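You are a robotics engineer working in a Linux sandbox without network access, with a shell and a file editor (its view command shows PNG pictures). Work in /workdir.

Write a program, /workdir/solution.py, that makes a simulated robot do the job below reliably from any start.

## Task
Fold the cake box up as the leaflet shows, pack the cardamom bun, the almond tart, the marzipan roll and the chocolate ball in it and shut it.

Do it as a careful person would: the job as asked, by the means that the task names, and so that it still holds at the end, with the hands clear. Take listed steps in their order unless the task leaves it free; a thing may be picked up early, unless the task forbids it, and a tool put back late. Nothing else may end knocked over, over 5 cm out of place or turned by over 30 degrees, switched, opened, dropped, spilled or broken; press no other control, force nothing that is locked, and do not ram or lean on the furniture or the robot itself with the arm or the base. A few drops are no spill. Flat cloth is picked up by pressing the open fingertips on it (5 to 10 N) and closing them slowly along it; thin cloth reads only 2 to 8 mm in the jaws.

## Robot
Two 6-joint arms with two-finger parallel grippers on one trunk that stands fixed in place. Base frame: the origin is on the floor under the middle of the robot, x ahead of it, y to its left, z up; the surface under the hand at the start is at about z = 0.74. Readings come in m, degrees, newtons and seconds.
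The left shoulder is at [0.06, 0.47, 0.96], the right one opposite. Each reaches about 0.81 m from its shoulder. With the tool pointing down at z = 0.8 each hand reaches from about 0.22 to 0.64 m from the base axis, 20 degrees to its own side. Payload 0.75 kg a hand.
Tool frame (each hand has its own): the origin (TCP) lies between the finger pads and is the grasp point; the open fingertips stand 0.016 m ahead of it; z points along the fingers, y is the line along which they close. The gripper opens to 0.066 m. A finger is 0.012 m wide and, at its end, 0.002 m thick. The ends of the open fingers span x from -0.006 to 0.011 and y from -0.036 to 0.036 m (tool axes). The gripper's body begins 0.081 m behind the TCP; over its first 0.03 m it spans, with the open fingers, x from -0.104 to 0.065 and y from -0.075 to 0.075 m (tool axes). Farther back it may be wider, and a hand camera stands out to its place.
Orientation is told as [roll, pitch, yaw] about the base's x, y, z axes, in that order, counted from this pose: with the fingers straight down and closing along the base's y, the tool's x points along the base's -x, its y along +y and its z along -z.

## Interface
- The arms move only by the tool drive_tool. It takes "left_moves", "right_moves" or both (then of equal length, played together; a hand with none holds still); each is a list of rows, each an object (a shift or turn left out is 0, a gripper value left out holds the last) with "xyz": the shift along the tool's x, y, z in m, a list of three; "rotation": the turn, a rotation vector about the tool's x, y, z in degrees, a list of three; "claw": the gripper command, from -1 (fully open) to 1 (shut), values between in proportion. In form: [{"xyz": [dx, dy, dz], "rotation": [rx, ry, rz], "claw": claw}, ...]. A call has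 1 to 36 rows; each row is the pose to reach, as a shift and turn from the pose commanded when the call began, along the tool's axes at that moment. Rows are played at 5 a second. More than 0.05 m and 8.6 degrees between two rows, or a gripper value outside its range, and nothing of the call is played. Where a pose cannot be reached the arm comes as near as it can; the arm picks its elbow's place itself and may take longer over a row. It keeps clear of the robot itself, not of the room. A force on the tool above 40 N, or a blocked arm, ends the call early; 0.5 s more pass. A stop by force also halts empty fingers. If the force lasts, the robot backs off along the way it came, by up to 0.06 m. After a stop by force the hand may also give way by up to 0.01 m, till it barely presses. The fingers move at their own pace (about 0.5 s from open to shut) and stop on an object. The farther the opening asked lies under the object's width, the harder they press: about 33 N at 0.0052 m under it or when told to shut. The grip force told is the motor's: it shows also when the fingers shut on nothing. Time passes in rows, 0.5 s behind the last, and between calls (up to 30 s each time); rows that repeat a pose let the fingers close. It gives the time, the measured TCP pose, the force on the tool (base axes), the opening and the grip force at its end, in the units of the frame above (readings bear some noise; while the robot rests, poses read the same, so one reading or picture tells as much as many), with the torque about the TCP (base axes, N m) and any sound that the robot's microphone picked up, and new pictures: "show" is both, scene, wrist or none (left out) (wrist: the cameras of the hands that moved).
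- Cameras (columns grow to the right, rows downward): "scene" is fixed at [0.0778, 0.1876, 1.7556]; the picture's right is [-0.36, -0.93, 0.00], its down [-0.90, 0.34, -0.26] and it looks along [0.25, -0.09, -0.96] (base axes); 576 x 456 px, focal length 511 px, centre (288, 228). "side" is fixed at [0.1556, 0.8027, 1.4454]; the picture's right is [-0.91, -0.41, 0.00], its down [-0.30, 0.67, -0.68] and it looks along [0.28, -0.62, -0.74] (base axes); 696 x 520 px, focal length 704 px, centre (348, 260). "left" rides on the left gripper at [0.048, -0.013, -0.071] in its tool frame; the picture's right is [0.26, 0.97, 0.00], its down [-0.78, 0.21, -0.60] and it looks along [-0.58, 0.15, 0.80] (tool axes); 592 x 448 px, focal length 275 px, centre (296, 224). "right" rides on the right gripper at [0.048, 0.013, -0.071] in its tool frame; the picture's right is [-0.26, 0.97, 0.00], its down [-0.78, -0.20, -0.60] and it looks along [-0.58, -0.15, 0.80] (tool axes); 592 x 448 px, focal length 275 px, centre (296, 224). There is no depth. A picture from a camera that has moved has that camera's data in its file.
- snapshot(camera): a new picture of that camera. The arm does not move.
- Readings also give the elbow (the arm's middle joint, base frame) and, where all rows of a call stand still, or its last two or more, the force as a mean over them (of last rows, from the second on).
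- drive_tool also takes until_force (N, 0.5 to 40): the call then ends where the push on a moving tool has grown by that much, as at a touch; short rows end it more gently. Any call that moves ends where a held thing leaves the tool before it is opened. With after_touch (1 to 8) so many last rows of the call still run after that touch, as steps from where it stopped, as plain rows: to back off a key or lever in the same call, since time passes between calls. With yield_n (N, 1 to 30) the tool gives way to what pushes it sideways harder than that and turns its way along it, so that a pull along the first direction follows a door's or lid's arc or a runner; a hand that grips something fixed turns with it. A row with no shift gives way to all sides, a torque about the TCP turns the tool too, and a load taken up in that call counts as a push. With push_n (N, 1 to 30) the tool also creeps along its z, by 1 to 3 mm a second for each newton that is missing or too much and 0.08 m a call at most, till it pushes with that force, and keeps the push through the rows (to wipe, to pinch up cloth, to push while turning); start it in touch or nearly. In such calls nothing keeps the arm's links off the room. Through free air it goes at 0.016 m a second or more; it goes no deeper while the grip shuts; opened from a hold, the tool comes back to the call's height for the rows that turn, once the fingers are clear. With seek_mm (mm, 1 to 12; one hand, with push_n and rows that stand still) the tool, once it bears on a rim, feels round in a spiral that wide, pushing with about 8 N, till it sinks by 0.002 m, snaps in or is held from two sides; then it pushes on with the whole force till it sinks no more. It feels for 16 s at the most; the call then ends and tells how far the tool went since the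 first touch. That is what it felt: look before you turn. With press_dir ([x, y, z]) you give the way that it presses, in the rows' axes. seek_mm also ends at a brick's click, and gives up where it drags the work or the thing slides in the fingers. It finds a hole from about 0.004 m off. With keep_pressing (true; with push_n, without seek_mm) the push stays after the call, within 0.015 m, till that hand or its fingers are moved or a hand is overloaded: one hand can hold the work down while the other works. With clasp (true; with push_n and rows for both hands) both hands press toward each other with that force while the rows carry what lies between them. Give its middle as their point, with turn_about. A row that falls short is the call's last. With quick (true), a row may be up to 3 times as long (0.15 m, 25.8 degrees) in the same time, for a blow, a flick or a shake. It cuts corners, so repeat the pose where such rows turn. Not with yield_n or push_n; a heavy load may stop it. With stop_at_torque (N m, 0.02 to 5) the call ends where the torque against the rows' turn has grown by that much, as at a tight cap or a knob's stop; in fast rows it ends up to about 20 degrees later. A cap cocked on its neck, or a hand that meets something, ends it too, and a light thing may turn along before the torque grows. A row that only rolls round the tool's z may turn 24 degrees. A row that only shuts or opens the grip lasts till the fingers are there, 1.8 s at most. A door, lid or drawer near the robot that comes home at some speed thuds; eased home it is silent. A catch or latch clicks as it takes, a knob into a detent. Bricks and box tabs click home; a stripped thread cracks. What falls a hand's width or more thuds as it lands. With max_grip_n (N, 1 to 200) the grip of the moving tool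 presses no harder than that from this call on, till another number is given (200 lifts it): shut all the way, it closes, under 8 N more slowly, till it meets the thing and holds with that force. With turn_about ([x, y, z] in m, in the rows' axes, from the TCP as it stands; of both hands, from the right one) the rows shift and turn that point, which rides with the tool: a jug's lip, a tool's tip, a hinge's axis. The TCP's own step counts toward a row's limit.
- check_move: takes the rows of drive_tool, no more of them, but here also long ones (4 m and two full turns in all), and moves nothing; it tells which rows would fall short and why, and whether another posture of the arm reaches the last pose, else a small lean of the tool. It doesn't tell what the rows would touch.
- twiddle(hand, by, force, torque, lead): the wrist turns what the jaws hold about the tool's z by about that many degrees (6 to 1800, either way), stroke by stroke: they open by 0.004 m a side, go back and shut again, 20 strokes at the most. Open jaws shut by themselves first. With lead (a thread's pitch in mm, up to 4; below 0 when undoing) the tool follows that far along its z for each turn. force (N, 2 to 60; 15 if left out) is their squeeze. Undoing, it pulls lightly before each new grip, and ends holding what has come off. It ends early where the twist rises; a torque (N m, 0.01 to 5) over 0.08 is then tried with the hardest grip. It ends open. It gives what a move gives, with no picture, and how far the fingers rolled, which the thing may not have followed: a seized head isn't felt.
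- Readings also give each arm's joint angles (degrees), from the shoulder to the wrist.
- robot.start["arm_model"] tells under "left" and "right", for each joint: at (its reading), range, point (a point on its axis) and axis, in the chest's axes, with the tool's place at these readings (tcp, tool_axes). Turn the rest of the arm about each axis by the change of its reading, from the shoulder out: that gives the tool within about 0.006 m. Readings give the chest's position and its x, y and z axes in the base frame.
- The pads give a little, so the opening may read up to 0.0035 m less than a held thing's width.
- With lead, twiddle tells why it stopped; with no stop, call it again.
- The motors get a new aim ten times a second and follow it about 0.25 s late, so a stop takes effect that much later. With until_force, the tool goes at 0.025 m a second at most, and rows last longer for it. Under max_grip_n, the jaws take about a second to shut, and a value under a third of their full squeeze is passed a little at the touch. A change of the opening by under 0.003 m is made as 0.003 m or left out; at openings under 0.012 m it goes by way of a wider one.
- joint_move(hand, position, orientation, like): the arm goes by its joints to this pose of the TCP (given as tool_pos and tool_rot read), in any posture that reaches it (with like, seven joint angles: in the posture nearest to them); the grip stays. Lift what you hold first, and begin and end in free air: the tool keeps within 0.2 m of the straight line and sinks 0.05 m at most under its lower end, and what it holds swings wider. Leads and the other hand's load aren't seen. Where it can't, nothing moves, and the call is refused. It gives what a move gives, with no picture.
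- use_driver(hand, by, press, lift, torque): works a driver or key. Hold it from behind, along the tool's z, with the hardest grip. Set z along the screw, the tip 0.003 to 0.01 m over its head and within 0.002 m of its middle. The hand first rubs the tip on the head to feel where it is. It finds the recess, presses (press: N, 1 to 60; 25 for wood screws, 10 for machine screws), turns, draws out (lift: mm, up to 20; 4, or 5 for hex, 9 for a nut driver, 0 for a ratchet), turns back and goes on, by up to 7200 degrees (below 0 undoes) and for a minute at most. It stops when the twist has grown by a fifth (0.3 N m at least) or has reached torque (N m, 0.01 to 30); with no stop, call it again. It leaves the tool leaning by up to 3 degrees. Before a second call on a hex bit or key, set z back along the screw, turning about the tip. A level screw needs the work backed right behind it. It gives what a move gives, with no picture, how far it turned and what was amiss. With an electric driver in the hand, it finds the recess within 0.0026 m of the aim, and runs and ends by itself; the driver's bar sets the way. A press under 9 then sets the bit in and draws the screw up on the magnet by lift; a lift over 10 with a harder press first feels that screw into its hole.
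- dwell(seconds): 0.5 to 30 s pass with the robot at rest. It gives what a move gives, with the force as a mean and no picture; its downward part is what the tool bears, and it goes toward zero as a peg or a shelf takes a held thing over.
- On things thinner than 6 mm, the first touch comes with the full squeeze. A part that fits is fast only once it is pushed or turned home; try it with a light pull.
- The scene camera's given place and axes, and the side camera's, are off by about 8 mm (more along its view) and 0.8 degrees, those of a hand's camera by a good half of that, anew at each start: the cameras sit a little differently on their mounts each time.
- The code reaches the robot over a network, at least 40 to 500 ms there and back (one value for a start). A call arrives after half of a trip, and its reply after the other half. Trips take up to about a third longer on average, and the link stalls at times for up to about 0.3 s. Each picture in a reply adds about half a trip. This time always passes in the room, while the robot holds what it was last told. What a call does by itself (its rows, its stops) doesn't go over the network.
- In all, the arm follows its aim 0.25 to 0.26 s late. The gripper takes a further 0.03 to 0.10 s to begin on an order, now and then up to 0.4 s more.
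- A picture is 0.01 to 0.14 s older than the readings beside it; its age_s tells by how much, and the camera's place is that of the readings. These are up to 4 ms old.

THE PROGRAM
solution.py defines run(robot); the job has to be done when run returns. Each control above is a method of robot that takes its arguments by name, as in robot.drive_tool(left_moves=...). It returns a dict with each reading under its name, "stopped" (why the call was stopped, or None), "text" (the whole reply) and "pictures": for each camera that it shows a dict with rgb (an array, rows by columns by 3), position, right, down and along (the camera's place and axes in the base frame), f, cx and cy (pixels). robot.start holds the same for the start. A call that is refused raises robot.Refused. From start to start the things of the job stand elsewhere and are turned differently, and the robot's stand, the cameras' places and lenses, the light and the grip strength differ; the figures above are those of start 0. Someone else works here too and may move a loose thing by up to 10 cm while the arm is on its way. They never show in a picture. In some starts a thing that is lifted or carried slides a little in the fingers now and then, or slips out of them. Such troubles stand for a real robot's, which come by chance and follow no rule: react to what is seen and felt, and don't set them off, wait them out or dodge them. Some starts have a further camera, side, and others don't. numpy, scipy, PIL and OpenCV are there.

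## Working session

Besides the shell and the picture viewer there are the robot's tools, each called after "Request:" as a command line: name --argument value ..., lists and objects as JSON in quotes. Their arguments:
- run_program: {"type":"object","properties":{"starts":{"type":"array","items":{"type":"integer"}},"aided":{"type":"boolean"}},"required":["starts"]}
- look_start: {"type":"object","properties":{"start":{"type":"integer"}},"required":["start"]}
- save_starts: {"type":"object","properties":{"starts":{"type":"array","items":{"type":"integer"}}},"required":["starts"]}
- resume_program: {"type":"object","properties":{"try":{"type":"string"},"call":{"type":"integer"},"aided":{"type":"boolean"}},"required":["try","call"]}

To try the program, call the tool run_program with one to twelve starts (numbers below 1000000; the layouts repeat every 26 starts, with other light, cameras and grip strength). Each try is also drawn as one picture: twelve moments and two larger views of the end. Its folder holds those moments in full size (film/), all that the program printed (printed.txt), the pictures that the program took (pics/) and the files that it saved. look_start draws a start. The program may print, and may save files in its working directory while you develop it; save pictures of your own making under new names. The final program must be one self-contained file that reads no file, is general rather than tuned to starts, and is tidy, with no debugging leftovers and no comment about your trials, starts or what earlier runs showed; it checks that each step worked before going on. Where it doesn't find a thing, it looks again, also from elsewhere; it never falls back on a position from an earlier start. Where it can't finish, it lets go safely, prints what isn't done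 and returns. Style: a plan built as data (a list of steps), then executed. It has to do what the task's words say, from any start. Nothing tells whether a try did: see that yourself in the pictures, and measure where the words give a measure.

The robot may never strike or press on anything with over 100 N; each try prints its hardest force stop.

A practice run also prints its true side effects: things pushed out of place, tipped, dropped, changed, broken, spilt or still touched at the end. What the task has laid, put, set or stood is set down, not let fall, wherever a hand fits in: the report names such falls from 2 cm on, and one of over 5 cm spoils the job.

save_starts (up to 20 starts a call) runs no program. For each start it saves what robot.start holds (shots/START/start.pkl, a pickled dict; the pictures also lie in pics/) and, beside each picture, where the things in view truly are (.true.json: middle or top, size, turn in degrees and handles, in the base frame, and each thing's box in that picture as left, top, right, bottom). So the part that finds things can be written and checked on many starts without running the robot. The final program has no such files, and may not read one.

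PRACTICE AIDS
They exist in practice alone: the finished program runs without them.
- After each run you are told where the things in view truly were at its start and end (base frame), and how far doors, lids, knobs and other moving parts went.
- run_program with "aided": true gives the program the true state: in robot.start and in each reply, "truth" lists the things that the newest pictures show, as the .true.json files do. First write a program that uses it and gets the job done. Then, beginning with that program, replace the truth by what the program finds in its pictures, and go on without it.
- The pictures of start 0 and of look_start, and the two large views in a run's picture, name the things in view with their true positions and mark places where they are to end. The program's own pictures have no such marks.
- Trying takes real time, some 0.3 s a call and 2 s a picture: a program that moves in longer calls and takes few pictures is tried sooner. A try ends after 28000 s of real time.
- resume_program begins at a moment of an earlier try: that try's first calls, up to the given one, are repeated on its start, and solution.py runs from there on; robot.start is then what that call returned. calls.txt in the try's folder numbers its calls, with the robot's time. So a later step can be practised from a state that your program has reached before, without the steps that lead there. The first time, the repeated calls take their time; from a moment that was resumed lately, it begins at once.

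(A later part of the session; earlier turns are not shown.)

```bash
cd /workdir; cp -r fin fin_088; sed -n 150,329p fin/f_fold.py
```

```text
def turn_in_ear(job, side, end, goal, spot):
    for _ in range(3):
        if job.angle(f'{side} {end} ear') < goal:
            place(job, spot)
            swing_ear(job, side, end)


# ------------------------------------------------------------------------------- the front wall

SIDES = ('left', 'right')
LOCKED = {'front wall': 90, 'inner wall': 180, 'left side': 90, 'right side': 90, 'left front ear': 90,
          'right front ear': 90}
ROLL = {'front wall': (44, 100), 'inner wall': (12, 186)}


def hold_floor(job):
    job.hold_down('left', (-5, 45, 3), -90, 27, 90, 20)


def wedge_front(job, spot):
    """The right hand gets under the raised inner wall and lifts the front wall, while the left holds the floor."""
    place(job, spot)
    hold_floor(job)
    job.loose = [{'front wall': (-2, 70), 'inner wall': (0, 60)}, *({f'{side} side': (60, 99)} for side in SIDES)]
    hinge, edge = Hinge(job, 'front wall', slant=True), 60 + 54 * cos(job.angle('inner wall'))

    def tip(place, force=(0, 0)):
        return hinge.aim(place, -42, JAWS, force, JAWS / 2)

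    def behind(angle, push=1):
        return tip(48 * polar(angle) + 2 * polar(angle - 90) + (0, 1.5), push * min(4, angle / 10) * polar(angle + 90))

    job.travel('right', tip((edge + 8, 70)))
    job.move('right', [tip((edge + 8, 14))], speed=20, hold=1, free=True)
    for aims in ([tip((edge + 6, 4)), tip((edge - 12, 4))], [tip((88, 22), (-1, 2))], [tip((66, 4), (-2, 0))],
                 [tip((57, 8), (-2, 2)), tip((49, 18), (-2, 3)), behind(30)], [behind(45), behind(60)],
                 [behind(72), behind(81)]):
        job.move('right', aims, speed=10, hold=2)
    job.rig.dwell(1.5)
    job.move('right', [behind(66, 0), behind(48, 0), tip((50, 34)), tip((95, 85))], speed=20, hold=1)
    job.lift('left', 0.09)
    job.survey()


def straddle(job, place, lean, width, force=(0, 0), claw=None, finger=-1):
    """The right hand astride the front wall, with its inner (-1) or outer (1) fingertip at a place."""
    near = job.local(np.r_[0.305, job.at(0, -70, 0)[1:]])[0]
    hinge = Hinge(job, 'front wall', (np.clip(near, -55, 0), 0), 270, slant=True)
    return hinge.aim(place, -lean, width if claw is None else claw, force, finger * width / 2)


def clinch(job):
    """Squeeze the doubled wall and slide the fingers down it, which drags its tabs into their slots."""
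    arm, level = job.arms['right'], 17

    def height():
        return job.local(arm.tips()[0])[2]

    def clicked():
        return job.rig.clicks >= 2

    for squeeze, force in ((12, 23), (15, 27), (9, 23)):
        while height() < 10 and level < 28:
            level += 3
            job.ease('right', [straddle(job, (-12, level), 0, 15)], speed=6, hold=4, grip=200)
        job.move('right', [straddle(job, (-8, level), 0, 9, claw=0)], speed=8, hold=4, grip=200)
        if arm.width > 20 or clicked():
            break
        job.move('right', [arm.aim], hold=4, grip=squeeze)
        lower = straddle(job, (-8, height() - 1), 0, 9, claw=0)
        with suppress(Unreachable):
            Bearing(job.rig, 'right', force, lambda _: lower).build(None, clicked)
        job.ease('right', [raised(arm.aim, 0)] * 2, hold=1)
        if clicked():
            job.expect(LOCKED)
            job.loose = []
            break
    aim, gape = raised(arm.aim, 0), 40 if clicked() else JAWS
    job.ease('right', [aim._replace(claw=w) for w in (14, 22, 22, 22, 40, gape, gape)] + [raised(aim, 0.1)], hold=1,
             grip=200)


def roll_front(job, spot):
    """Push the front wall upright and the inner wall over it and down."""
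    if job.angle('left side') < 86:
        place(job, Spot((360, 180, 0), (345, 90, -10), (400, 245, 10)))
        carry(job, job.box[:3].copy(), 'left')
    carry(job, clear_pose(job, spot))
    place(job, spot)
    hold_floor(job)
    tip, job.loose, job.rig.clicks = partial(straddle, job), [ROLL], 0

    def pushing(wall, bend, lean, width=None, force=4, gap=0):
        """The inner fingertip is on the inner wall; with no width given, the outer one is behind the front wall.

        It pushes near the ridge at first, or else the weaker of the two creases there takes the whole bend.
        """
        reach, slope = np.interp(bend, (95, 120, 155), (near, near + 12, 46)), wall + bend
        top = 53.2 * polar(wall)
        spot = top + 6.7 * polar(wall + min(90, 0.65 * (bend - 20))) + reach * polar(slope)
        gap += 3.5 + (52 - reach) * np.tan(np.radians(np.clip(113 - lean - slope, 0, 40)))
        spot += gap * polar(slope - 90)
        if width is None:
            jaws, out = polar(-lean), polar(wall - 90)
            width = max((top + 2 * out - spot) @ jaws, (2 - spot @ out) / (jaws @ out))
        return tip(spot + (0, 1.5), lean, width, force * polar(min(slope + 90, wall + 185)))

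    def behind(wall, lean=33, width=JAWS, force=2, gap=2):
        """The outer fingertip is on the front wall."""
        return tip(47 * polar(wall) + gap * polar(wall - 90), lean, width, force * polar(wall + 90), finger=1)

    wall, bend = job.angle('front wall'), job.angle('inner wall')
    near = 21 if bend < 70 else 13
    if bend < 70:
        start = pushing(wall, bend, 30, 0, 0, 20)
        above = raised(start, 0.06)
        stages = [([pushing(wall + 5, bend + 3, 30, 0, 1), pushing(max(70, wall), bend + 12, 30, 0, 3),
                    pushing(85, max(55, bend + 20), 30, 0)], None),
                  ([pushing(87, max(70, bend + 22), 27, 30), pushing(88, 90, 22)], None)]
    else:
        start = behind(wall, force=0, gap=8)
        above = start._replace(place=start.place - 0.06 * start.axes[:, 2])
        stages = [([behind(wall + 10), behind(74), behind(84)], None),
                  ([behind(86, 30, 56), behind(87, 27, 48), behind(87, 24, 41), pushing(88, 95, 20)], None)]
    stages += [([pushing(89, 105, 17), pushing(89, 120, 12)], 14),
               ([pushing(89, 135, 7, force=5), pushing(89, 150, 3, force=6)], None),
               ([tip((-25, 17), 0, 29)], None), ([tip((-20, 17), 0, 22, claw=0)], 15),
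               ([tip((-15, 17), 0, 17, claw=0)], 22)]
    job.travel('right', above)
    job.move('right', [start], speed=20, hold=1, free=True)
    job.expect({'front wall': 52, 'inner wall': 107})
    for aims, grip in stages:
        job.move('right', aims, speed=8, hold=4, grip=grip)
    clinch(job)
    job.lift('left', 0.09)
    look_at_roll(job)


def look_at_roll(job):
    """The front wall stays upright only while the inner wall is down behind it."""
    job.survey()
    if rolled(job):
        job.expect({'inner wall': 180})


def rolled(job):
    return job.angle('front wall') > 80


def locked(job):
    return rolled(job) and job.rig.clicks >= 2


def press_ridge(job):
    """Press on the inner edge of the rolled wall's top, to push tabs that are in their slots home."""
    arm = job.arms['right']
    lean = next((lean for lean in (3, 6, 9) if arm.reaches(job.aim((-15, -66, 110), 90, lean, 180))), 12)

    def pose(_=None):
        return job.aim((-15, -69.5, 58), 90, lean, 180, 0)
    job.land('right', pose, 0.05)
    Bearing(job.rig, 'right', 26, pose).build(None, lambda: locked(job))
    job.lift('right', 0.05)


def lock_front(job, spot):
    if not rolled(job):
        roll_front(job, spot)
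    else:
        place(job, spot)
        job.park('left')
        job.loose = [ROLL]
        job.land('right', lambda: straddle(job, (-20, 13), 0, 34), 0.07)
        clinch(job)
    if rolled(job) and not locked(job):
        job.park('left')
        job.loose = [ROLL]
        press_ridge(job)
    if job.loose:
        look_at_roll(job)
```

```bash
cd /workdir; cat fin/e_job.py
```

```text
# ------------------------------------------------------------------------ looking and getting about

PARKING = {'left': Aim(np.array([0.30, 0.42, 0.98]), DOWNWARD, JAWS),
           'right': Aim(np.array([0.30, -0.35, 0.98]), DOWNWARD, JAWS)}


class Job:
    """The robot, with what it knows of the box and of the room on the table.

    loose lists the groups of creases that were worked since the last look, each as {name: range}.
    """

    def __init__(self, robot):
        self.rig = Rig(robot)
        self.arms, self.box, self.room = self.rig.arms, np.zeros(3 + len(CREASES)), None
        self.loose, self.sighted, self.packed, self.tray = [], {}, set(), None

    def angle(self, name):
        return self.box[SLOT[name]]

    def expect(self, angles):
        for name, angle in angles.items():
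            self.box[SLOT[name]] = angle

    def vector(self, x, y, z=0):
        return turn([0, 0, self.box[2]]) @ [x, y, z]

    def at(self, x, y, z):
        return np.r_[self.box[:2] / 1000, TABLE] + self.vector(x, y, z) / 1000

    def local(self, place):
        return 1000 * (place - self.at(0, 0, 0)) @ turn([0, 0, self.box[2]])

    def aim(self, place, toward, lean, spin, claw=None):
        """An Aim told in the box's frame."""
        return Aim(self.at(*place), leaning(toward + self.box[2], lean, spin + self.box[2]), claw)

    def move(self, hand, aims, **how):
        return self.rig.move({hand: aims}, **how)

    def travel(self, hand, aim):
        """Bring a hand to an aim through free air, over whatever part of the box is in the way."""
        start, outline = self.arms[hand].aim, edge_places(panel_poses(self.box[None]))[0]
        line = np.linspace(start.place[:2], aim.place[:2], 12)
        near = np.linalg.norm(outline[:, None, :2] - line, axis=2).min(1) < 0.07
        height = outline[near, 2].max(initial=TABLE + 0.045) + 0.022
        first, last = (raised(end, max(0, height - end.place[2])) for end in (start, aim))
        way = [first] * int(height > start.place[2]) + self.rig.arc(hand, first, last) + [aim]
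        if not self.move(hand, way, speed=40, swing=7.5, hold=1, free=True, grip=200):
            raise Failed(f'the {hand} hand met something on its way')

    def park(self, *hands):
        for hand in hands:
            if np.linalg.norm(self.arms[hand].aim.place - PARKING[hand].place) > 0.01:
                self.travel(hand, PARKING[hand])

    def ease(self, hand, aims, **how):
        """A move that takes load off a hand: it is begun anew if the load that is still on stops it."""
        if not any(self.move(hand, aims, **how) for _ in range(3)):
            raise Failed(f'the {hand} hand is caught')

    def lift(self, hand, height=0.08):
        """Take the force off a hand and raise it."""
        aim = self.arms[hand].aim
        self.ease(hand, [raised(aim, 0), raised(aim, height)], hold=1)

    def let_go(self):
        """Free both hands from whatever they hold or bear on."""
        for hand, arm in self.arms.items():
            aim = raised(arm.aim, 0)._replace(claw=min(JAWS, arm.width + 14))
            if aim.place[2] < TABLE + 0.075 or arm.squeeze > 2:
                back = aim._replace(place=aim.place - 0.025 * aim.axes[:, 2])
                for way in ([aim, aim, back, raised(back, 0.07)], [aim, aim, raised(aim, 0.08)]):
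                    with suppress(Failed):
                        self.ease(hand, way, speed=15, hold=1, grip=200)
                        break

    def find(self):
        """Find the box anywhere on the table: with the scene camera, or else from a hand held high."""
        self.park('left', 'right')
        state = find_box(self.rig.picture('scene'), self.box)
        for y in (0.2, 0.05, 0.3):
            if state is None:
                self.travel('left', Aim(np.array([0.32, y, 1.02]), leaning(180, 10, 90), JAWS))
                state = find_box(self.rig.picture('left'), self.box)
        if state is None:
            raise Failed('the box is nowhere to be seen')
        self.box = state

    def fit(self, pictures):
        """Fit the box to pictures, searching wider where it doesn't fit well nearby."""
        near = fit_box(pictures, self.box, self.loose)
        wide = fit_box(pictures, self.box, self.loose, 30, 14) if near.match < 0.75 else near
        return wide if wide.match > near.match + 0.08 else near

    def look(self, view, earlier=()):
        """Measure the box from a view of the left hand; where it fits poorly, find it anew and look again."""
        if not self.arms['right'].aim.force.any():
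            self.park('right')
        fits = []
        for enough in (0.66, 0.5, 0.5):
            with suppress(Unreachable):
                self.travel('left', view())
            fits.append(self.fit([self.rig.picture('left'), *earlier, self.rig.picture('scene')]))
            best, earlier = max(fits, key=lambda fit: fit.match), ()
            if best.match > enough:
                self.box, self.loose = best.state, []
                return
            if self.arms['right'].aim.force.any():
                self.lift('right')
            with suppress(Failed):
                self.find()
        raise Failed('the box does not look as it should')

    def survey(self):
        """Measure the whole box, from higher up once its lid is raised."""
        place, spin = ((-40, 150, 230), 90) if self.angle('back wall') > 10 else ((0, 35, 145), 0)
        self.look(lambda: self.aim(place, 0, 0, spin, JAWS))

    def make_sure(self):
        """Check with the scene camera that the box is still where it was."""
        scene = self.rig.picture('scene')
        near, wide = (fit_box([scene], self.box, (), *span) for span in ((5, 2.5), (30, 14)))
        best = wide if wide.match > near.match + 0.1 else near
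        if bare_share(scene, self.box) > 0.05 or np.abs(best.state - self.box)[:3].max() > 7:
            raise Moved('the box has been moved')

    def glance(self, hand):
        """Check from just above that the box is still where it was, and true up its place."""
        fit = fit_box([self.rig.picture(hand)], self.box, shift=5, spin=2.5)
        if fit.match > 0.6:
            self.box[:3] = fit.state[:3]
        else:
            self.make_sure()

    def land(self, hand, target, height=0.07):
        """Set a hand down gently at target(), an Aim on the box."""
        self.travel(hand, raised(target(), height)._replace(claw=JAWS))
        self.glance(hand)
        hover = [raised(target(), height)] * int((JAWS - target().claw) / 20)
        self.move(hand, [*hover, raised(target(), 0.01)], hold=1, free=True)
        self.move(hand, [target()], speed=4)

    def hold_down(self, hand, place, toward, lean, spin, force, claw=0):
        """Keep the box where it is with the fingertips of one hand."""
        def pose(_=None):
            return self.aim(place, toward, lean, spin, claw)
        self.land(hand, pose, 0.08)
        bearing = Bearing(self.rig, hand, force, pose)
        bearing.build(None)
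        return bearing


# Each crease's middle, the heading toward its panel's free edge, and how far that is.
HINGES = {'right side': ((91.4, 0), 0, 53.5), 'left side': ((-91.4, 0), 180, 53.5),
          'right wing': ((86.3, 200), 0, 46.1), 'left wing': ((-86.3, 200), 180, 46.1),
          'flap': ((0, 273), 90, 45.3), 'inner wall': ((0, -136.4), -90, 51.6),
          'front wall': ((0, -76.5), -90, 61), 'back wall': ((0, 76.6), 90, 196)}


class Hinge:
    """A crease seen from its end: places and forces are (out, up), out being toward the free edge."""

    def __init__(self, job, name, shift=(0, 0), spin=None, slant=False):
        middle, self.outward, self.length = HINGES[name]
        self.job, self.name, self.middle, self.slant = job, name, np.add(middle, shift), slant
        self.spin = self.outward % 180 if spin is None else spin
        self.outer = 1 if cos(self.outward - self.spin) > 0 else -1

    def aim(self, place, lean, claw=None, force=(0, 0), finger=0):
        """The fingers lean outward; finger is how far outward of their middle the placed point lies."""
        out = polar(self.outward)
        aim = self.job.aim((*self.middle + out * place[0], place[1]), self.outward, lean, self.spin, claw)
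        axes = aim.axes @ turn([0, self.slant * self.outer * max(-7, lean / 4), 0])
        return Aim(aim.place, axes, claw, self.job.vector(*out * force[0], force[1]), self.outer * finger)

    def view(self):
        aim = self.aim((-85, 120), 22, JAWS)
        return aim._replace(place=aim.place + self.job.vector(0, 0.06 * ('wing' in self.name)))


# Fingertip places and tool directions (toward, lean, spin) from which each hand looks at the flat blank.
CALIBRATION_VIEWS = {
    'left': [((30, 150, 130), 0, 0, 0), ((40, 60, 110), -90, 30, 30), ((40, -60, 100), -60, 20, 90),
             ((0, 60, 110), 180, 25, 90), ((-40, 120, 130), 180, 15, 170), ((20, 200, 130), 90, 15, 140)],
    'right': [((40, -150, 130), 90, 20, 90), ((40, -60, 100), 70, 40, 130), ((0, -70, 110), 110, 35, 180),
              ((0, -100, 90), 90, 35, 60), ((-20, -170, 110), 90, 5, 170), ((-30, -160, 120), 120, 20, 0)]}


def calibrate(job):
    """Find the flat blank and use it as a target to learn where hands and cameras truly are."""
    job.rig.scene_pose = None
    job.find()
    state, before, pictures = job.box.copy(), job.rig.picture('scene'), []
    for hand, views in CALIBRATION_VIEWS.items():
        job.box[:3] = np.clip(state[:3], (330, 100, -10), (400, 200 if hand == 'left' else 150, 10))
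        for view in views:
            with suppress(Unreachable):
                job.travel(hand, job.aim(*view, JAWS))
                pictures.append(job.rig.picture(hand))
        job.park(hand)
    calibrations, job.box, count = fit_arms(pictures, state)
    scene, pivot = job.rig.picture('scene'), job.at(0, 0, 0)
    first, last = (locate_camera(picture, job.box, pivot, (0.015, 0.014)) for picture in (before, scene))
    corners = np.array([job.at(90, -130, 0), job.at(90, 130, 0)])
    drift = np.abs(scene.project(corners, *first[:2]) - scene.project(corners, *last[:2])).max()
    if count < 4 or min(first[-1], last[-1]) < 0.35 and max(first[-1], last[-1]) > 0.5 or drift > 2.5:
        raise Failed('the pictures of the blank do not agree')
    for hand, calibration in calibrations.items():
        job.arms[hand].calibrate(calibration)
    job.rig.scene_pose = scene.place, scene.axes = last[:2]
    job.room = free_room([scene, *pictures], job.box)


# ---------------------------------------------------------------------------------- moving the box

# Where the box has to lie for some work: the best pose (x, y, yaw), the bounds within which the
# work can be done, and places on the table (box frame) that the hand needs for it.
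Spot = namedtuple('Spot', 'home low high needs', defaults=((),))


def cramped(job, spot, poses):
    """For each pose of the box, how much (mm) it lacks of a safe distance from the leaflet and the tray."""
    outline = job.local(edge_places(panel_poses(job.box[None]))[0, ::3])
    x, y = np.vstack([outline[outline[:, 2] < 60, :2], np.reshape(spot.needs, (-1, 2))]).T
    c, s = cos(poses[:, 2:]), sin(poses[:, 2:])
    places = poses[:, None, :2] + np.dstack([c * x - s * y, s * x + c * y])
    return np.maximum(15 - np.nan_to_num(sample(job.room, cells(places / 1000)), nan=99).min(1), 0)


def clear_pose(job, spot):
    """The pose well within a spot's bounds that keeps the box best clear of other things."""
    steps = np.linspace(np.add(spot.low, (9, 9, 4)), np.subtract(spot.high, (9, 9, 4)), 9).T
    poses = np.vstack([spot.home, np.stack(np.meshgrid(*steps), -1).reshape(-1, 3)])
    return poses[np.argmin(6 * cramped(job, spot, poses) + np.abs(poses - spot.home) @ [1, 1, 3])]


def drag(job, goal):
    """Slide the flat blank to a pose with a fingertip of each hand on it, or of the one that reaches it."""
    start = job.box.copy()

    def pin(place, lean, share):
        job.box[:3] = start[:3] + (goal - start[:3]) * share
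        aim = job.aim((*place, 3), 90 - job.box[2], lean, 90, 0)
        job.box[:3] = start[:3]
        return aim

    def choose(hand, places, leans):
        for place, lean in product(places, leans):
            ends = [pin(place, lean, share) for share in (0, 1)]
            if min(end.place[0] for end in ends) > 0.275 and job.arms[hand].reaches(*ends, raised(ends[1], 0.08)):
                return {hand: (place, lean)}
        return {}

    pins = choose('right', [(0, -160), (70, -160), (-70, -160)], [8, 15, 22, 29, 36])
    left = [(0, 200), (70, 200), (70, 105), (70, 50), (120, 100), (120, 30)]
    pins = {**choose('left', left if pins else [(0, 50), (-70, 50), *left[::-1]], [0]), **pins}
    if not pins:
        raise Failed('neither hand gets at the blank')
    holds = {hand: job.hold_down(hand, (*place, 3), 90 - job.box[2], lean, 90, 15)
             for hand, (place, lean) in pins.items()}
    start = job.box.copy()
    for hand, hold in holds.items():
        hold.pose = partial(pin, *pins[hand])
        hold.pull = 3 * unit(hold.pose(1).place - hold.pose(0).place)
    for shares in np.minimum(ramp(0, 1.5, 24), 1).reshape(6, 4):
        moved = job.rig.move({hand: hold.aims(shares) for hand, hold in holds.items()}, speed=30)
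        lags = [(hold.pose(shares[-1]).place - hold.arm.tips()[0]) * [1000, 1000, 0] for hold in holds.values()]
        for hold, lag in zip(holds.values(), lags):
            hold.trim(moved)
            hold.pull = np.clip(hold.pull + 0.2 * lag, -7, 7)
        if shares[-1] == 1 and np.abs(lags).max() < 5:
            break
    job.box[:3] = goal
    for hand in holds:
        job.lift(hand)
    job.park('right')


def carry(job, goal, side='right'):
    """Take a standing side between the fingers, which sets it upright, and move the box by it."""
    hinge, height = Hinge(job, f'{side} side', spin=0), 36 if job.packed else 22

    def astride():
        return hinge.aim((45 / np.tan(np.radians(job.angle(hinge.name))), height), 0, 40)

    job.park('right')
    job.travel('left', raised(astride(), 0.06))
    job.glance('left')
    names = [hinge.name] + [f'{side} front ear'] * int(job.angle('front wall') > 20)
    job.loose = [{name: (job.angle(name) - 6, job.angle(name) + 18)} for name in names]
    job.move('left', [astride()], speed=15, hold=1, free=True)
    job.move('left', [astride()._replace(claw=0)], hold=4, grip=20)
    job.box[:3] = goal
    job.move('left', [hinge.aim((0, height + 1), 0)], speed=15, swing=4, hold=1)
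    opened = hinge.aim((0, height + 1), 0, 40)
    job.move('left', [opened, opened, raised(opened, 0.06)], speed=15, hold=1, grip=200)
    job.look(hinge.view)


def place(job, spot):
    """Bring the box to a spot, unless it is there."""
    for _ in range(3):
        pose, goal = job.box[:3], clear_pose(job, spot)
        now, best = cramped(job, spot, np.array([pose, goal]))
        if (pose >= spot.low).all() and (pose <= spot.high).all() and now < best + 10:
            return
        if job.angle('right side') > 48:
            carry(job, goal)
        else:
            drag(job, goal)
            job.survey()
```

View /workdir/runs/088_start239/film.png

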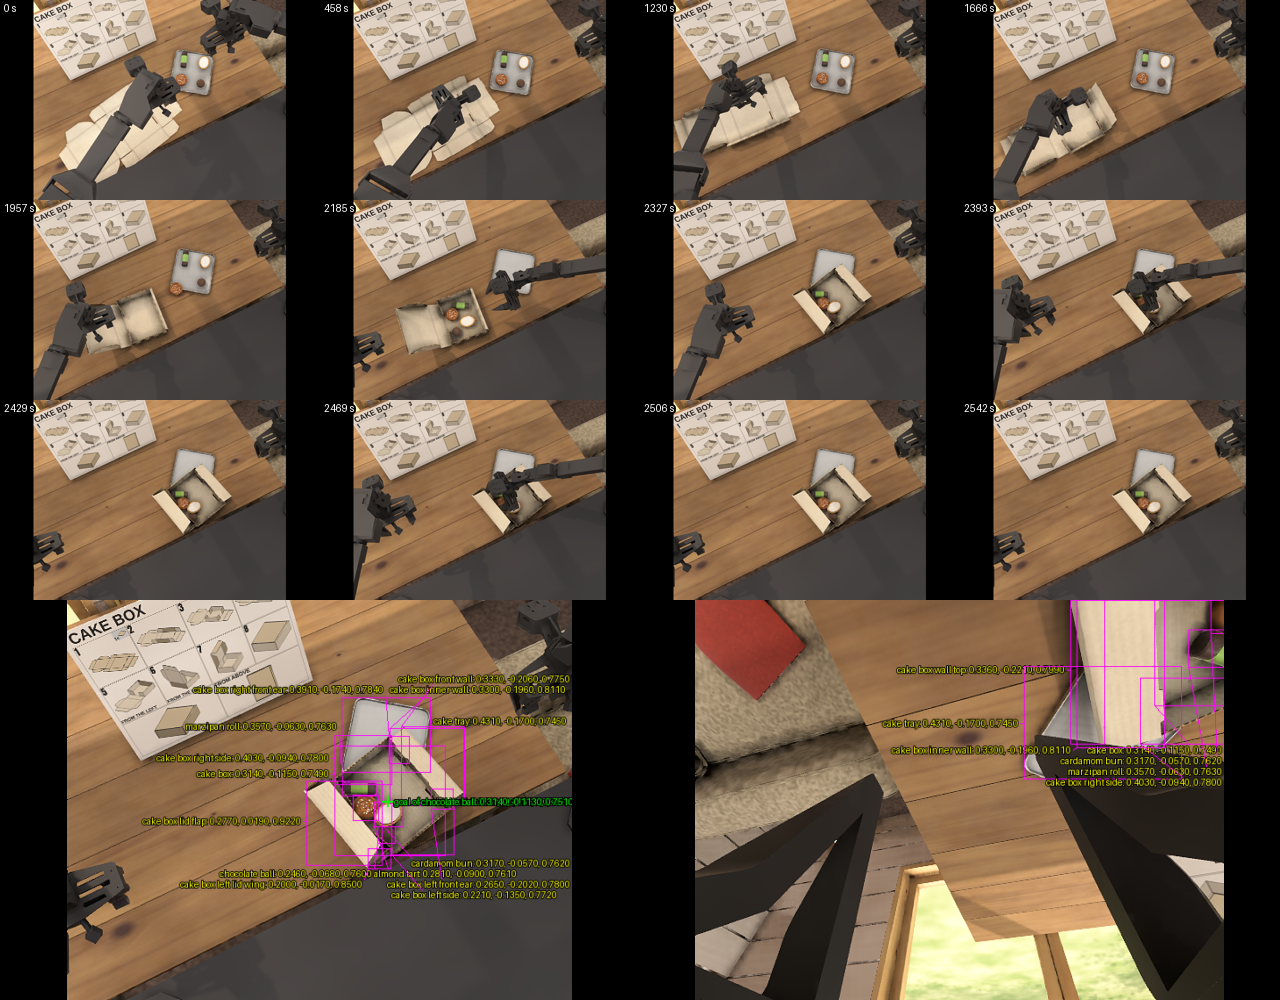

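```bash
cd /workdir; cat dev/pic.py; head -3 runs/088_start239/calls.txt | cut -c1-200; awk '{for(i=1;i<=NF;i++) if ($i+0>2190 && $i+0<2330 && i==2) {print; break}}' runs/088_start239/calls.txt | grep -v check_move | cut -c1-170 | head -90; ls runs/088_start239/pics | grep -v json | tail -45 | tr '\n' ' '
```

```text
"python3 dev/pic.py run call...: montage of those snapshots"
import sys,glob,os; sys.path.insert(0,'/workdir/dev'); from mont import mont
D=f'/workdir/runs/{sys.argv[1]}'; pics=sorted(glob.glob(D+'/pics/*.png'),key=lambda f:int(os.path.basename(f).split('_')[0]))
snaps=[int(l.split()[0]) for l in open(D+'/calls.txt') if l.split()[-1]=='snapshot']
mont([pics[min(range(len(snaps)),key=lambda i:abs(snaps[i]-int(n)))-len(snaps)] for n in sys.argv[2:]],'/workdir/v/a.png',W=int(os.environ.get('W',500)))
1 0.2 s check_move
2 4.0 s drive_tool
3 4.2 s check_move
2050 2192.9 s drive_tool
2052 2195.0 s drive_tool
2054 2198.2 s drive_tool
2056 2200.7 s drive_tool
2058 2202.4 s drive_tool
2060 2205.3 s drive_tool
2062 2208.0 s drive_tool
2064 2209.6 s drive_tool
2066 2212.1 s drive_tool
2068 2220.2 s drive_tool
2070 2221.5 s drive_tool
2072 2223.4 s drive_tool
2074 2224.7 s drive_tool
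2076 2226.6 s drive_tool
2078 2228.2 s drive_tool
2080 2229.9 s drive_tool
2082 2231.6 s drive_tool
2084 2233.1 s drive_tool
2086 2234.5 s drive_tool
2088 2236.2 s drive_tool
2090 2239.1 s drive_tool
2092 2242.2 s drive_tool
2094 2248.6 s drive_tool
2096 2250.9 s drive_tool
2097 2251.1 s snapshot
2098 2251.4 s snapshot
2100 2256.6 s drive_tool
2101 2256.8 s snapshot
2103 2260.2 s drive_tool
2104 2260.5 s snapshot
2106 2264.2 s drive_tool
2107 2264.4 s snapshot
2109 2268.7 s drive_tool
2110 2268.9 s snapshot
2112 2271.4 s drive_tool
2113 2271.6 s snapshot
2114 2271.9 s snapshot
2116 2277.1 s drive_tool
2117 2277.3 s snapshot
2119 2280.8 s drive_tool
2120 2281.0 s snapshot
2122 2284.7 s drive_tool
2123 2284.9 s snapshot
2125 2289.2 s drive_tool
2126 2289.4 s snapshot
2128 2291.8 s drive_tool
2129 2292.0 s snapshot
2130 2292.3 s snapshot
2132 2297.5 s drive_tool
2133 2297.7 s snapshot
2135 2301.2 s drive_tool
2136 2301.4 s snapshot
2138 2305.1 s drive_tool
2139 2305.3 s snapshot
2141 2309.5 s drive_tool
2142 2309.7 s snapshot
2144 2317.0 s drive_tool
2145 2317.2 s snapshot
2146 2317.6 s snapshot
2148 2324.6 s drive_tool
2150 2326.8 s drive_tool
2151 2326.9 s snapshot
2152 2327.3 s snapshot
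567_scene.png 570_left.png 603_left.png 606_left.png 607_scene.png 610_left.png 648_left.png 651_left.png 652_scene.png 655_left.png 691_left.png 694_left.png 695_scene.png 698_left.png 729_left.png 733_left.png 734_scene.png 737_left.png 770_left.png 773_left.png 774_scene.png 777_left.png 788_left.png 789_scene.png 792_left.png 825_left.png 828_left.png 829_scene.png 832_left.png 865_left.png 868_left.png 869_scene.png 872_left.png 901_left.png 904_left.png 905_scene.png 908_left.png 939_left.png 942_left.png 943_scene.png 946_left.png 985_left.png 988_left.png 989_scene.png 992_left.png 
```

```bash
cd /workdir; python3 - <<'E'
import re
L=[l.split() for l in open('runs/088_start239/calls.txt')]
s=[(int(l[0]),l[1]) for l in L if l[-1]=='snapshot' and 2030<int(l[0])<2160]
print(s)
E
W=420 python3 dev/pic.py 088_start239 2035 2042 2097 2098 2101 2104
```

```text
[(2040, '2179.8'), (2043, '2184.4'), (2044, '2184.8'), (2097, '2251.1'), (2098, '2251.4'), (2101, '2256.8'), (2104, '2260.5'), (2107, '2264.4'), (2110, '2268.9'), (2113, '2271.6'), (2114, '2271.9'), (2117, '2277.3'), (2120, '2281.0'), (2123, '2284.9'), (2126, '2289.4'), (2129, '2292.0'), (2130, '2292.3'), (2133, '2297.7'), (2136, '2301.4'), (2139, '2305.3'), (2142, '2309.7'), (2145, '2317.2'), (2146, '2317.6'), (2151, '2326.9'), (2152, '2327.3'), (2155, '2332.4'), (2158, '2336.1')]
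```

View /workdir/v/a.png

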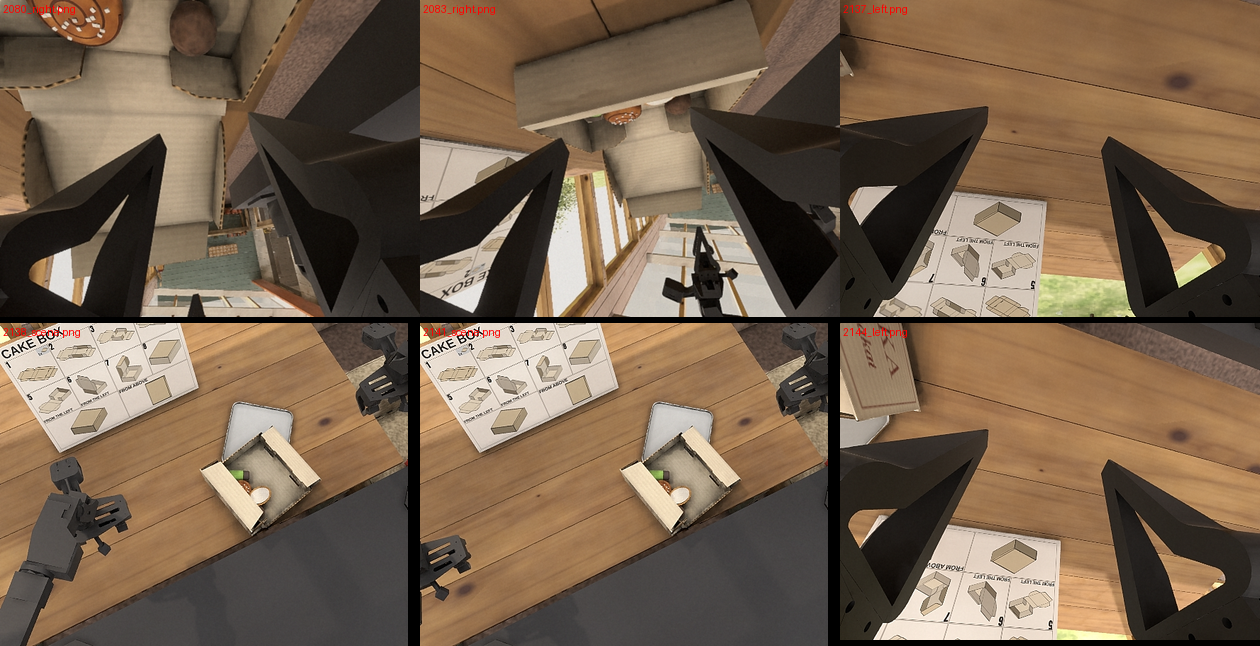

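```bash
cd /workdir; cat fin/hook.py
```

```text
# ================================================================ dev hook (logging, checkpoints)
import pickle, sys, time, traceback, os
RESUME, FIRST, LAST, SETUP, UNTIL = None, None, 99, None, 1e9
LOG = open('log.txt', 'w')
np.set_printoptions(suppress=True, linewidth=250, precision=3)
def log(*a): print(*a, file=LOG, flush=True)
def r0(v): return ' '.join('%.0f' % x for x in np.ravel(v))
def r1(v): return ' '.join('%.1f' % x for x in np.ravel(v))
def tname(n): return 'cake box ' + {'flap': 'lid flap', 'right wing': 'right lid wing', 'left wing': 'left lid wing'}.get(n, n)
def short(n): return ''.join(w[0] for w in n.split())
class Halt(BaseException): pass
class Proxy:
    def __init__(s, robot):
        s.r, s.n, s.start, s.truth, s.fresh, s.t, s.pose, s.step = robot, 0, robot.start, {}, {}, 0, None, 0
        s.note(robot.start)
    def note(s, r):
        s.t = r.get('time_s', s.t)
        if r.get('truth') and r.get('pictures'):
            s.fresh = {t['name']: t for t in r['truth']}; s.truth.update(s.fresh); s.frame()
    def __getattr__(s, name):
        f = getattr(s.r, name)
        def g(**k):
            r = f(**k); s.n += 1; s.note(r)
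            if name == 'check_move' and 'short' in r['text']: log('SHORT', r['text'][:300].replace('\n', '|'))
            if name == 'drive_tool':
                extra = [l for l in r['text'].split('\n') if not l.startswith(('left', 'right', 'time_s', 'chest', 'stops so far', 'stopped in row')) or 'short' in l]
                if extra: log('TEXT', s.n, extra)
                if r['stopped']: log('STOP', s.n, r['stopped'][:70])
            return r
        return g
    def ang(s, n): return s.truth.get('cake box ' + n, {'now': 0})['now']
    def frame(s):
        T = s.fresh; flat = lambda *ns: all(abs(s.ang(n)) < 2.5 for n in ns); A = []; P = []; D = []
        K = {'right side': (91.4, 0, -90), 'left side': (-91.4, 0, 90), 'front wall': (0, -76.5, 180), 'back wall': (0, 76.6, 0)}
        if flat('front wall'): K['wall top'] = (0, -129.7, 180)
        if flat('back wall'): K['lid'] = (0, 130, 0)
        if flat('back wall', 'lid'): K.update({'right lid wing': (86.3, 201.5, -90), 'left lid wing': (-86.3, 201.5, 90), 'lid flap': (0, 273, 0)})
        if 'cake box' in T: A.append(0); P.append(complex(*T['cake box']['centre'][:2])); D.append(np.exp(1j * np.radians(T['cake box']['yaw'])))
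        for k, (x, y, a) in K.items():
            t = T.get('cake box ' + k)
            if t: A.append(complex(x, y) / 1000); P.append(complex(*t['pivot'][:2])); D.append(complex(*t['axis'][:2]) * np.exp(-1j * np.radians(a)))
        if A:
            A = np.array(A); P = np.array(P); r = ((P - P.mean()) * np.conj(A - A.mean())).sum() + np.mean(D) * .015; r /= abs(r); c = P.mean() - r * A.mean()
            s.pose = [1000 * c.real, 1000 * c.imag, np.degrees(np.angle(r))]
    def state(s):
        return np.r_[s.pose, [sum(s.truth.get(tname(k), {'now': 0})['now'] for k in [n] + ['wall top'] * (n == 'inner wall')) for n in CREASES]]
P = None; JOB = None
def callers(n=3):
    f, out = sys._getframe(2), []
    while f and len(out) < n:
        if f.f_code.co_name not in ('move', 'g', 'go', '_move', 'wrapped', '_look', 'carry_out', '_carry_out', '<listcomp>'): out.append(f.f_code.co_name)
        f = f.f_back
    return '<'.join(out)
def report(job, tag):
    est = job.box; T = P.state() if P.pose is not None else est; d = est - T
    ang = ' '.join(f'{short(n)}{T[SLOT[n]]:.0f}' + (f'({d[SLOT[n]]:+.0f})' if abs(d[SLOT[n]]) > 2.5 else '') for n in CREASES if abs(T[SLOT[n]]) > 1.5 or abs(d[SLOT[n]]) > 2.5)
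    tilt = P.truth.get('cake box', {}).get('tilt')
    log(tag, P.n, f't{P.t:.0f}', r0(T[:3]), 'd', r1(d[:3]), ang, f'TILT{tilt}' if tilt else '')
def save(job):
    arms = {h: dict(a.__dict__, drive=(tuple(a.drive.aim), *a.drive[1:])) for h, a in job.arms.items()}
    rest = {k: v for k, v in job.__dict__.items() if k not in ('rig', 'arms', 'room')}
    pickle.dump(dict(arms=arms, job=rest, room=None if job.room is None else np.int8(np.clip(job.room, -100, 100)), n=P.n, truth=P.truth, pose=P.pose, step=P.step,
                     rig=dict(clicks=job.rig.clicks, scene_pose=job.rig.scene_pose, gains=job.rig.gains)), open(f'{P.n}.ck', 'wb'))
def load(job, f):
    d = pickle.load(open(f'/workdir/runs/{f}.ck', 'rb'))
    for h, v in d['arms'].items():
        job.arms[h].__dict__.update(v, drive=Drive(Aim(*v['drive'][0]), *v['drive'][1:]))
    job.__dict__.update(d['job']); job.rig.__dict__.update(d['rig']); job.room = None if d['room'] is None else np.float32(d['room'])
    P.n, P.truth, P.pose, P.step = d['n'], d['truth'], d['pose'], d['step']
_rigmove = Rig.move
def _move(self, ways, *a, **k):
    ok = _rigmove(self, ways, *a, **k)
    for h in ways:
        arm = self.arms[h]; p, R = arm.tips(); aim = arm.drive.aim; B = turn([0, 0, JOB.box[2]]); want = aim.place - aim.axes[:, 1] * aim.offset / 1000
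        log(' ', P.n, callers(2), h[0], P.t, '[' + r1(JOB.local(arm.finger(np.sign(aim.offset)))) + '] e', r1(1000 * (p - want) @ B), '/', r1(turn_of(R @ aim.axes.T) @ B),
            'ff', r0(aim.force @ B), 'F', r0(arm.force @ B), 'b %.0f' % arm.borne(), 'w %.1f %.1f' % (arm.width, arm.squeeze))
    if any(n in callers(3) for n in PEEK):
        P.snapshot(camera='right'); P.snapshot(camera='scene'); log('  PEEK', *[f"{k}={P.ang(k)}" for k in PEEKAT], 'tilt', P.truth.get('cake box', {}).get('tilt'), r0(P.pose))
    return ok
PEEK, PEEKAT = (), ('front wall', 'wall top', 'inner wall', 'back wall', 'lid', 'lid flap')
Rig.move = _move
_fit_box = fit_box
def fit_box(pictures, state, free=(), shift=10, spin=5):
    t = time.process_time(); f = _fit_box(pictures, state, free, shift, spin)
    log('  FIT', P.n, [p.camera[0] for p in pictures], shift, 'match %.2f' % f.match, r1(f.state[:3] - state[:3]), 'cpu %.1f' % (time.process_time() - t)); return f
_joblook, _glance, _find = Job.look, Job.glance, Job.find
def _look(self, *a, **k):
    _joblook(self, *a, **k); report(self, '--- ' + callers(2)); save(self)
    if P.t > UNTIL: raise Halt
Job.look = _look
def wrapped(self, hand): _glance(self, hand); report(self, 'GLANCE ' + hand[0])
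Job.glance = wrapped
def wrapped(self): _find(self); report(self, '--- find')
Job.find = wrapped
_fit_arms = fit_arms
def fit_arms(*a):
    out = _fit_arms(*a); log('CAL count', out[2], 'of', len(a[0]), {h: r1(np.degrees(x[6:12])) for h, x in out[0].items()}); return out
_find_cake = find_cake
def find_cake(picture, cake, near, reach):
    s = _find_cake(picture, cake, near, reach); name = next(n for n, c in CAKES.items() if c is cake); t = P.truth.get(name)
    log('CAKE', P.n, name.split()[1], picture.camera, reach, 'match %.2f' % s.match, r0(1000 * s.place[:2]), s.yaw,
        *(['err', r1(1000 * (s.place[:2] - t['centre'][:2])), t.get('yaw'), 'local', r0(JOB.local(np.array(t['centre']))), 'tilt', t.get('tilt')] if t else [])); return s
_init = Failed.__init__
def wrapped(self, *a):
    _init(self, *a); c = callers(5)
    if not any(x in c for x in ('reaches', 'wrist_turn')): log('--- FAILED', P.n, type(self).__name__, *a, c)
Failed.__init__ = wrapped
_carry = carry_out
def carry_out(job, step):
    P.step = PLAN.index(step); log('=== STEP', P.step, step.what, P.n, f't{P.t:.0f}')
    if P.step > LAST: raise Halt
    out = _carry(job, step); report(job, f'=== end {out}'); P.step += 1; save(job); return out
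_run, _jobinit = run, Job.__init__
def wrapped(self, robot):
    global JOB
    _jobinit(self, robot) if not RESUME else _resume(self, robot); JOB = self
    if SETUP: SETUP(self)
def _resume(job, robot):
    robot.start = dict(robot.start, pictures={}); _jobinit(job, robot); load(job, RESUME)
Job.__init__ = wrapped
def run(robot):
    global P, PLAN, carry_out
    P = Proxy(robot); inner = carry_out
    if 'CONFIG' in globals(): globals().update(CONFIG(robot.start['time_s']))
    def carry_out(job, step):
        first = FIRST if FIRST is not None else START[0] if START else (START.append(P.step) or P.step)
        return None if PLAN.index(step) < first else inner(job, step)
    START = []
    try: _run(P)
    except Halt: log('=== HALT', P.n, P.t)
    except Exception: log('=== CRASH', traceback.format_exc()); print(traceback.format_exc()[-600:])
```

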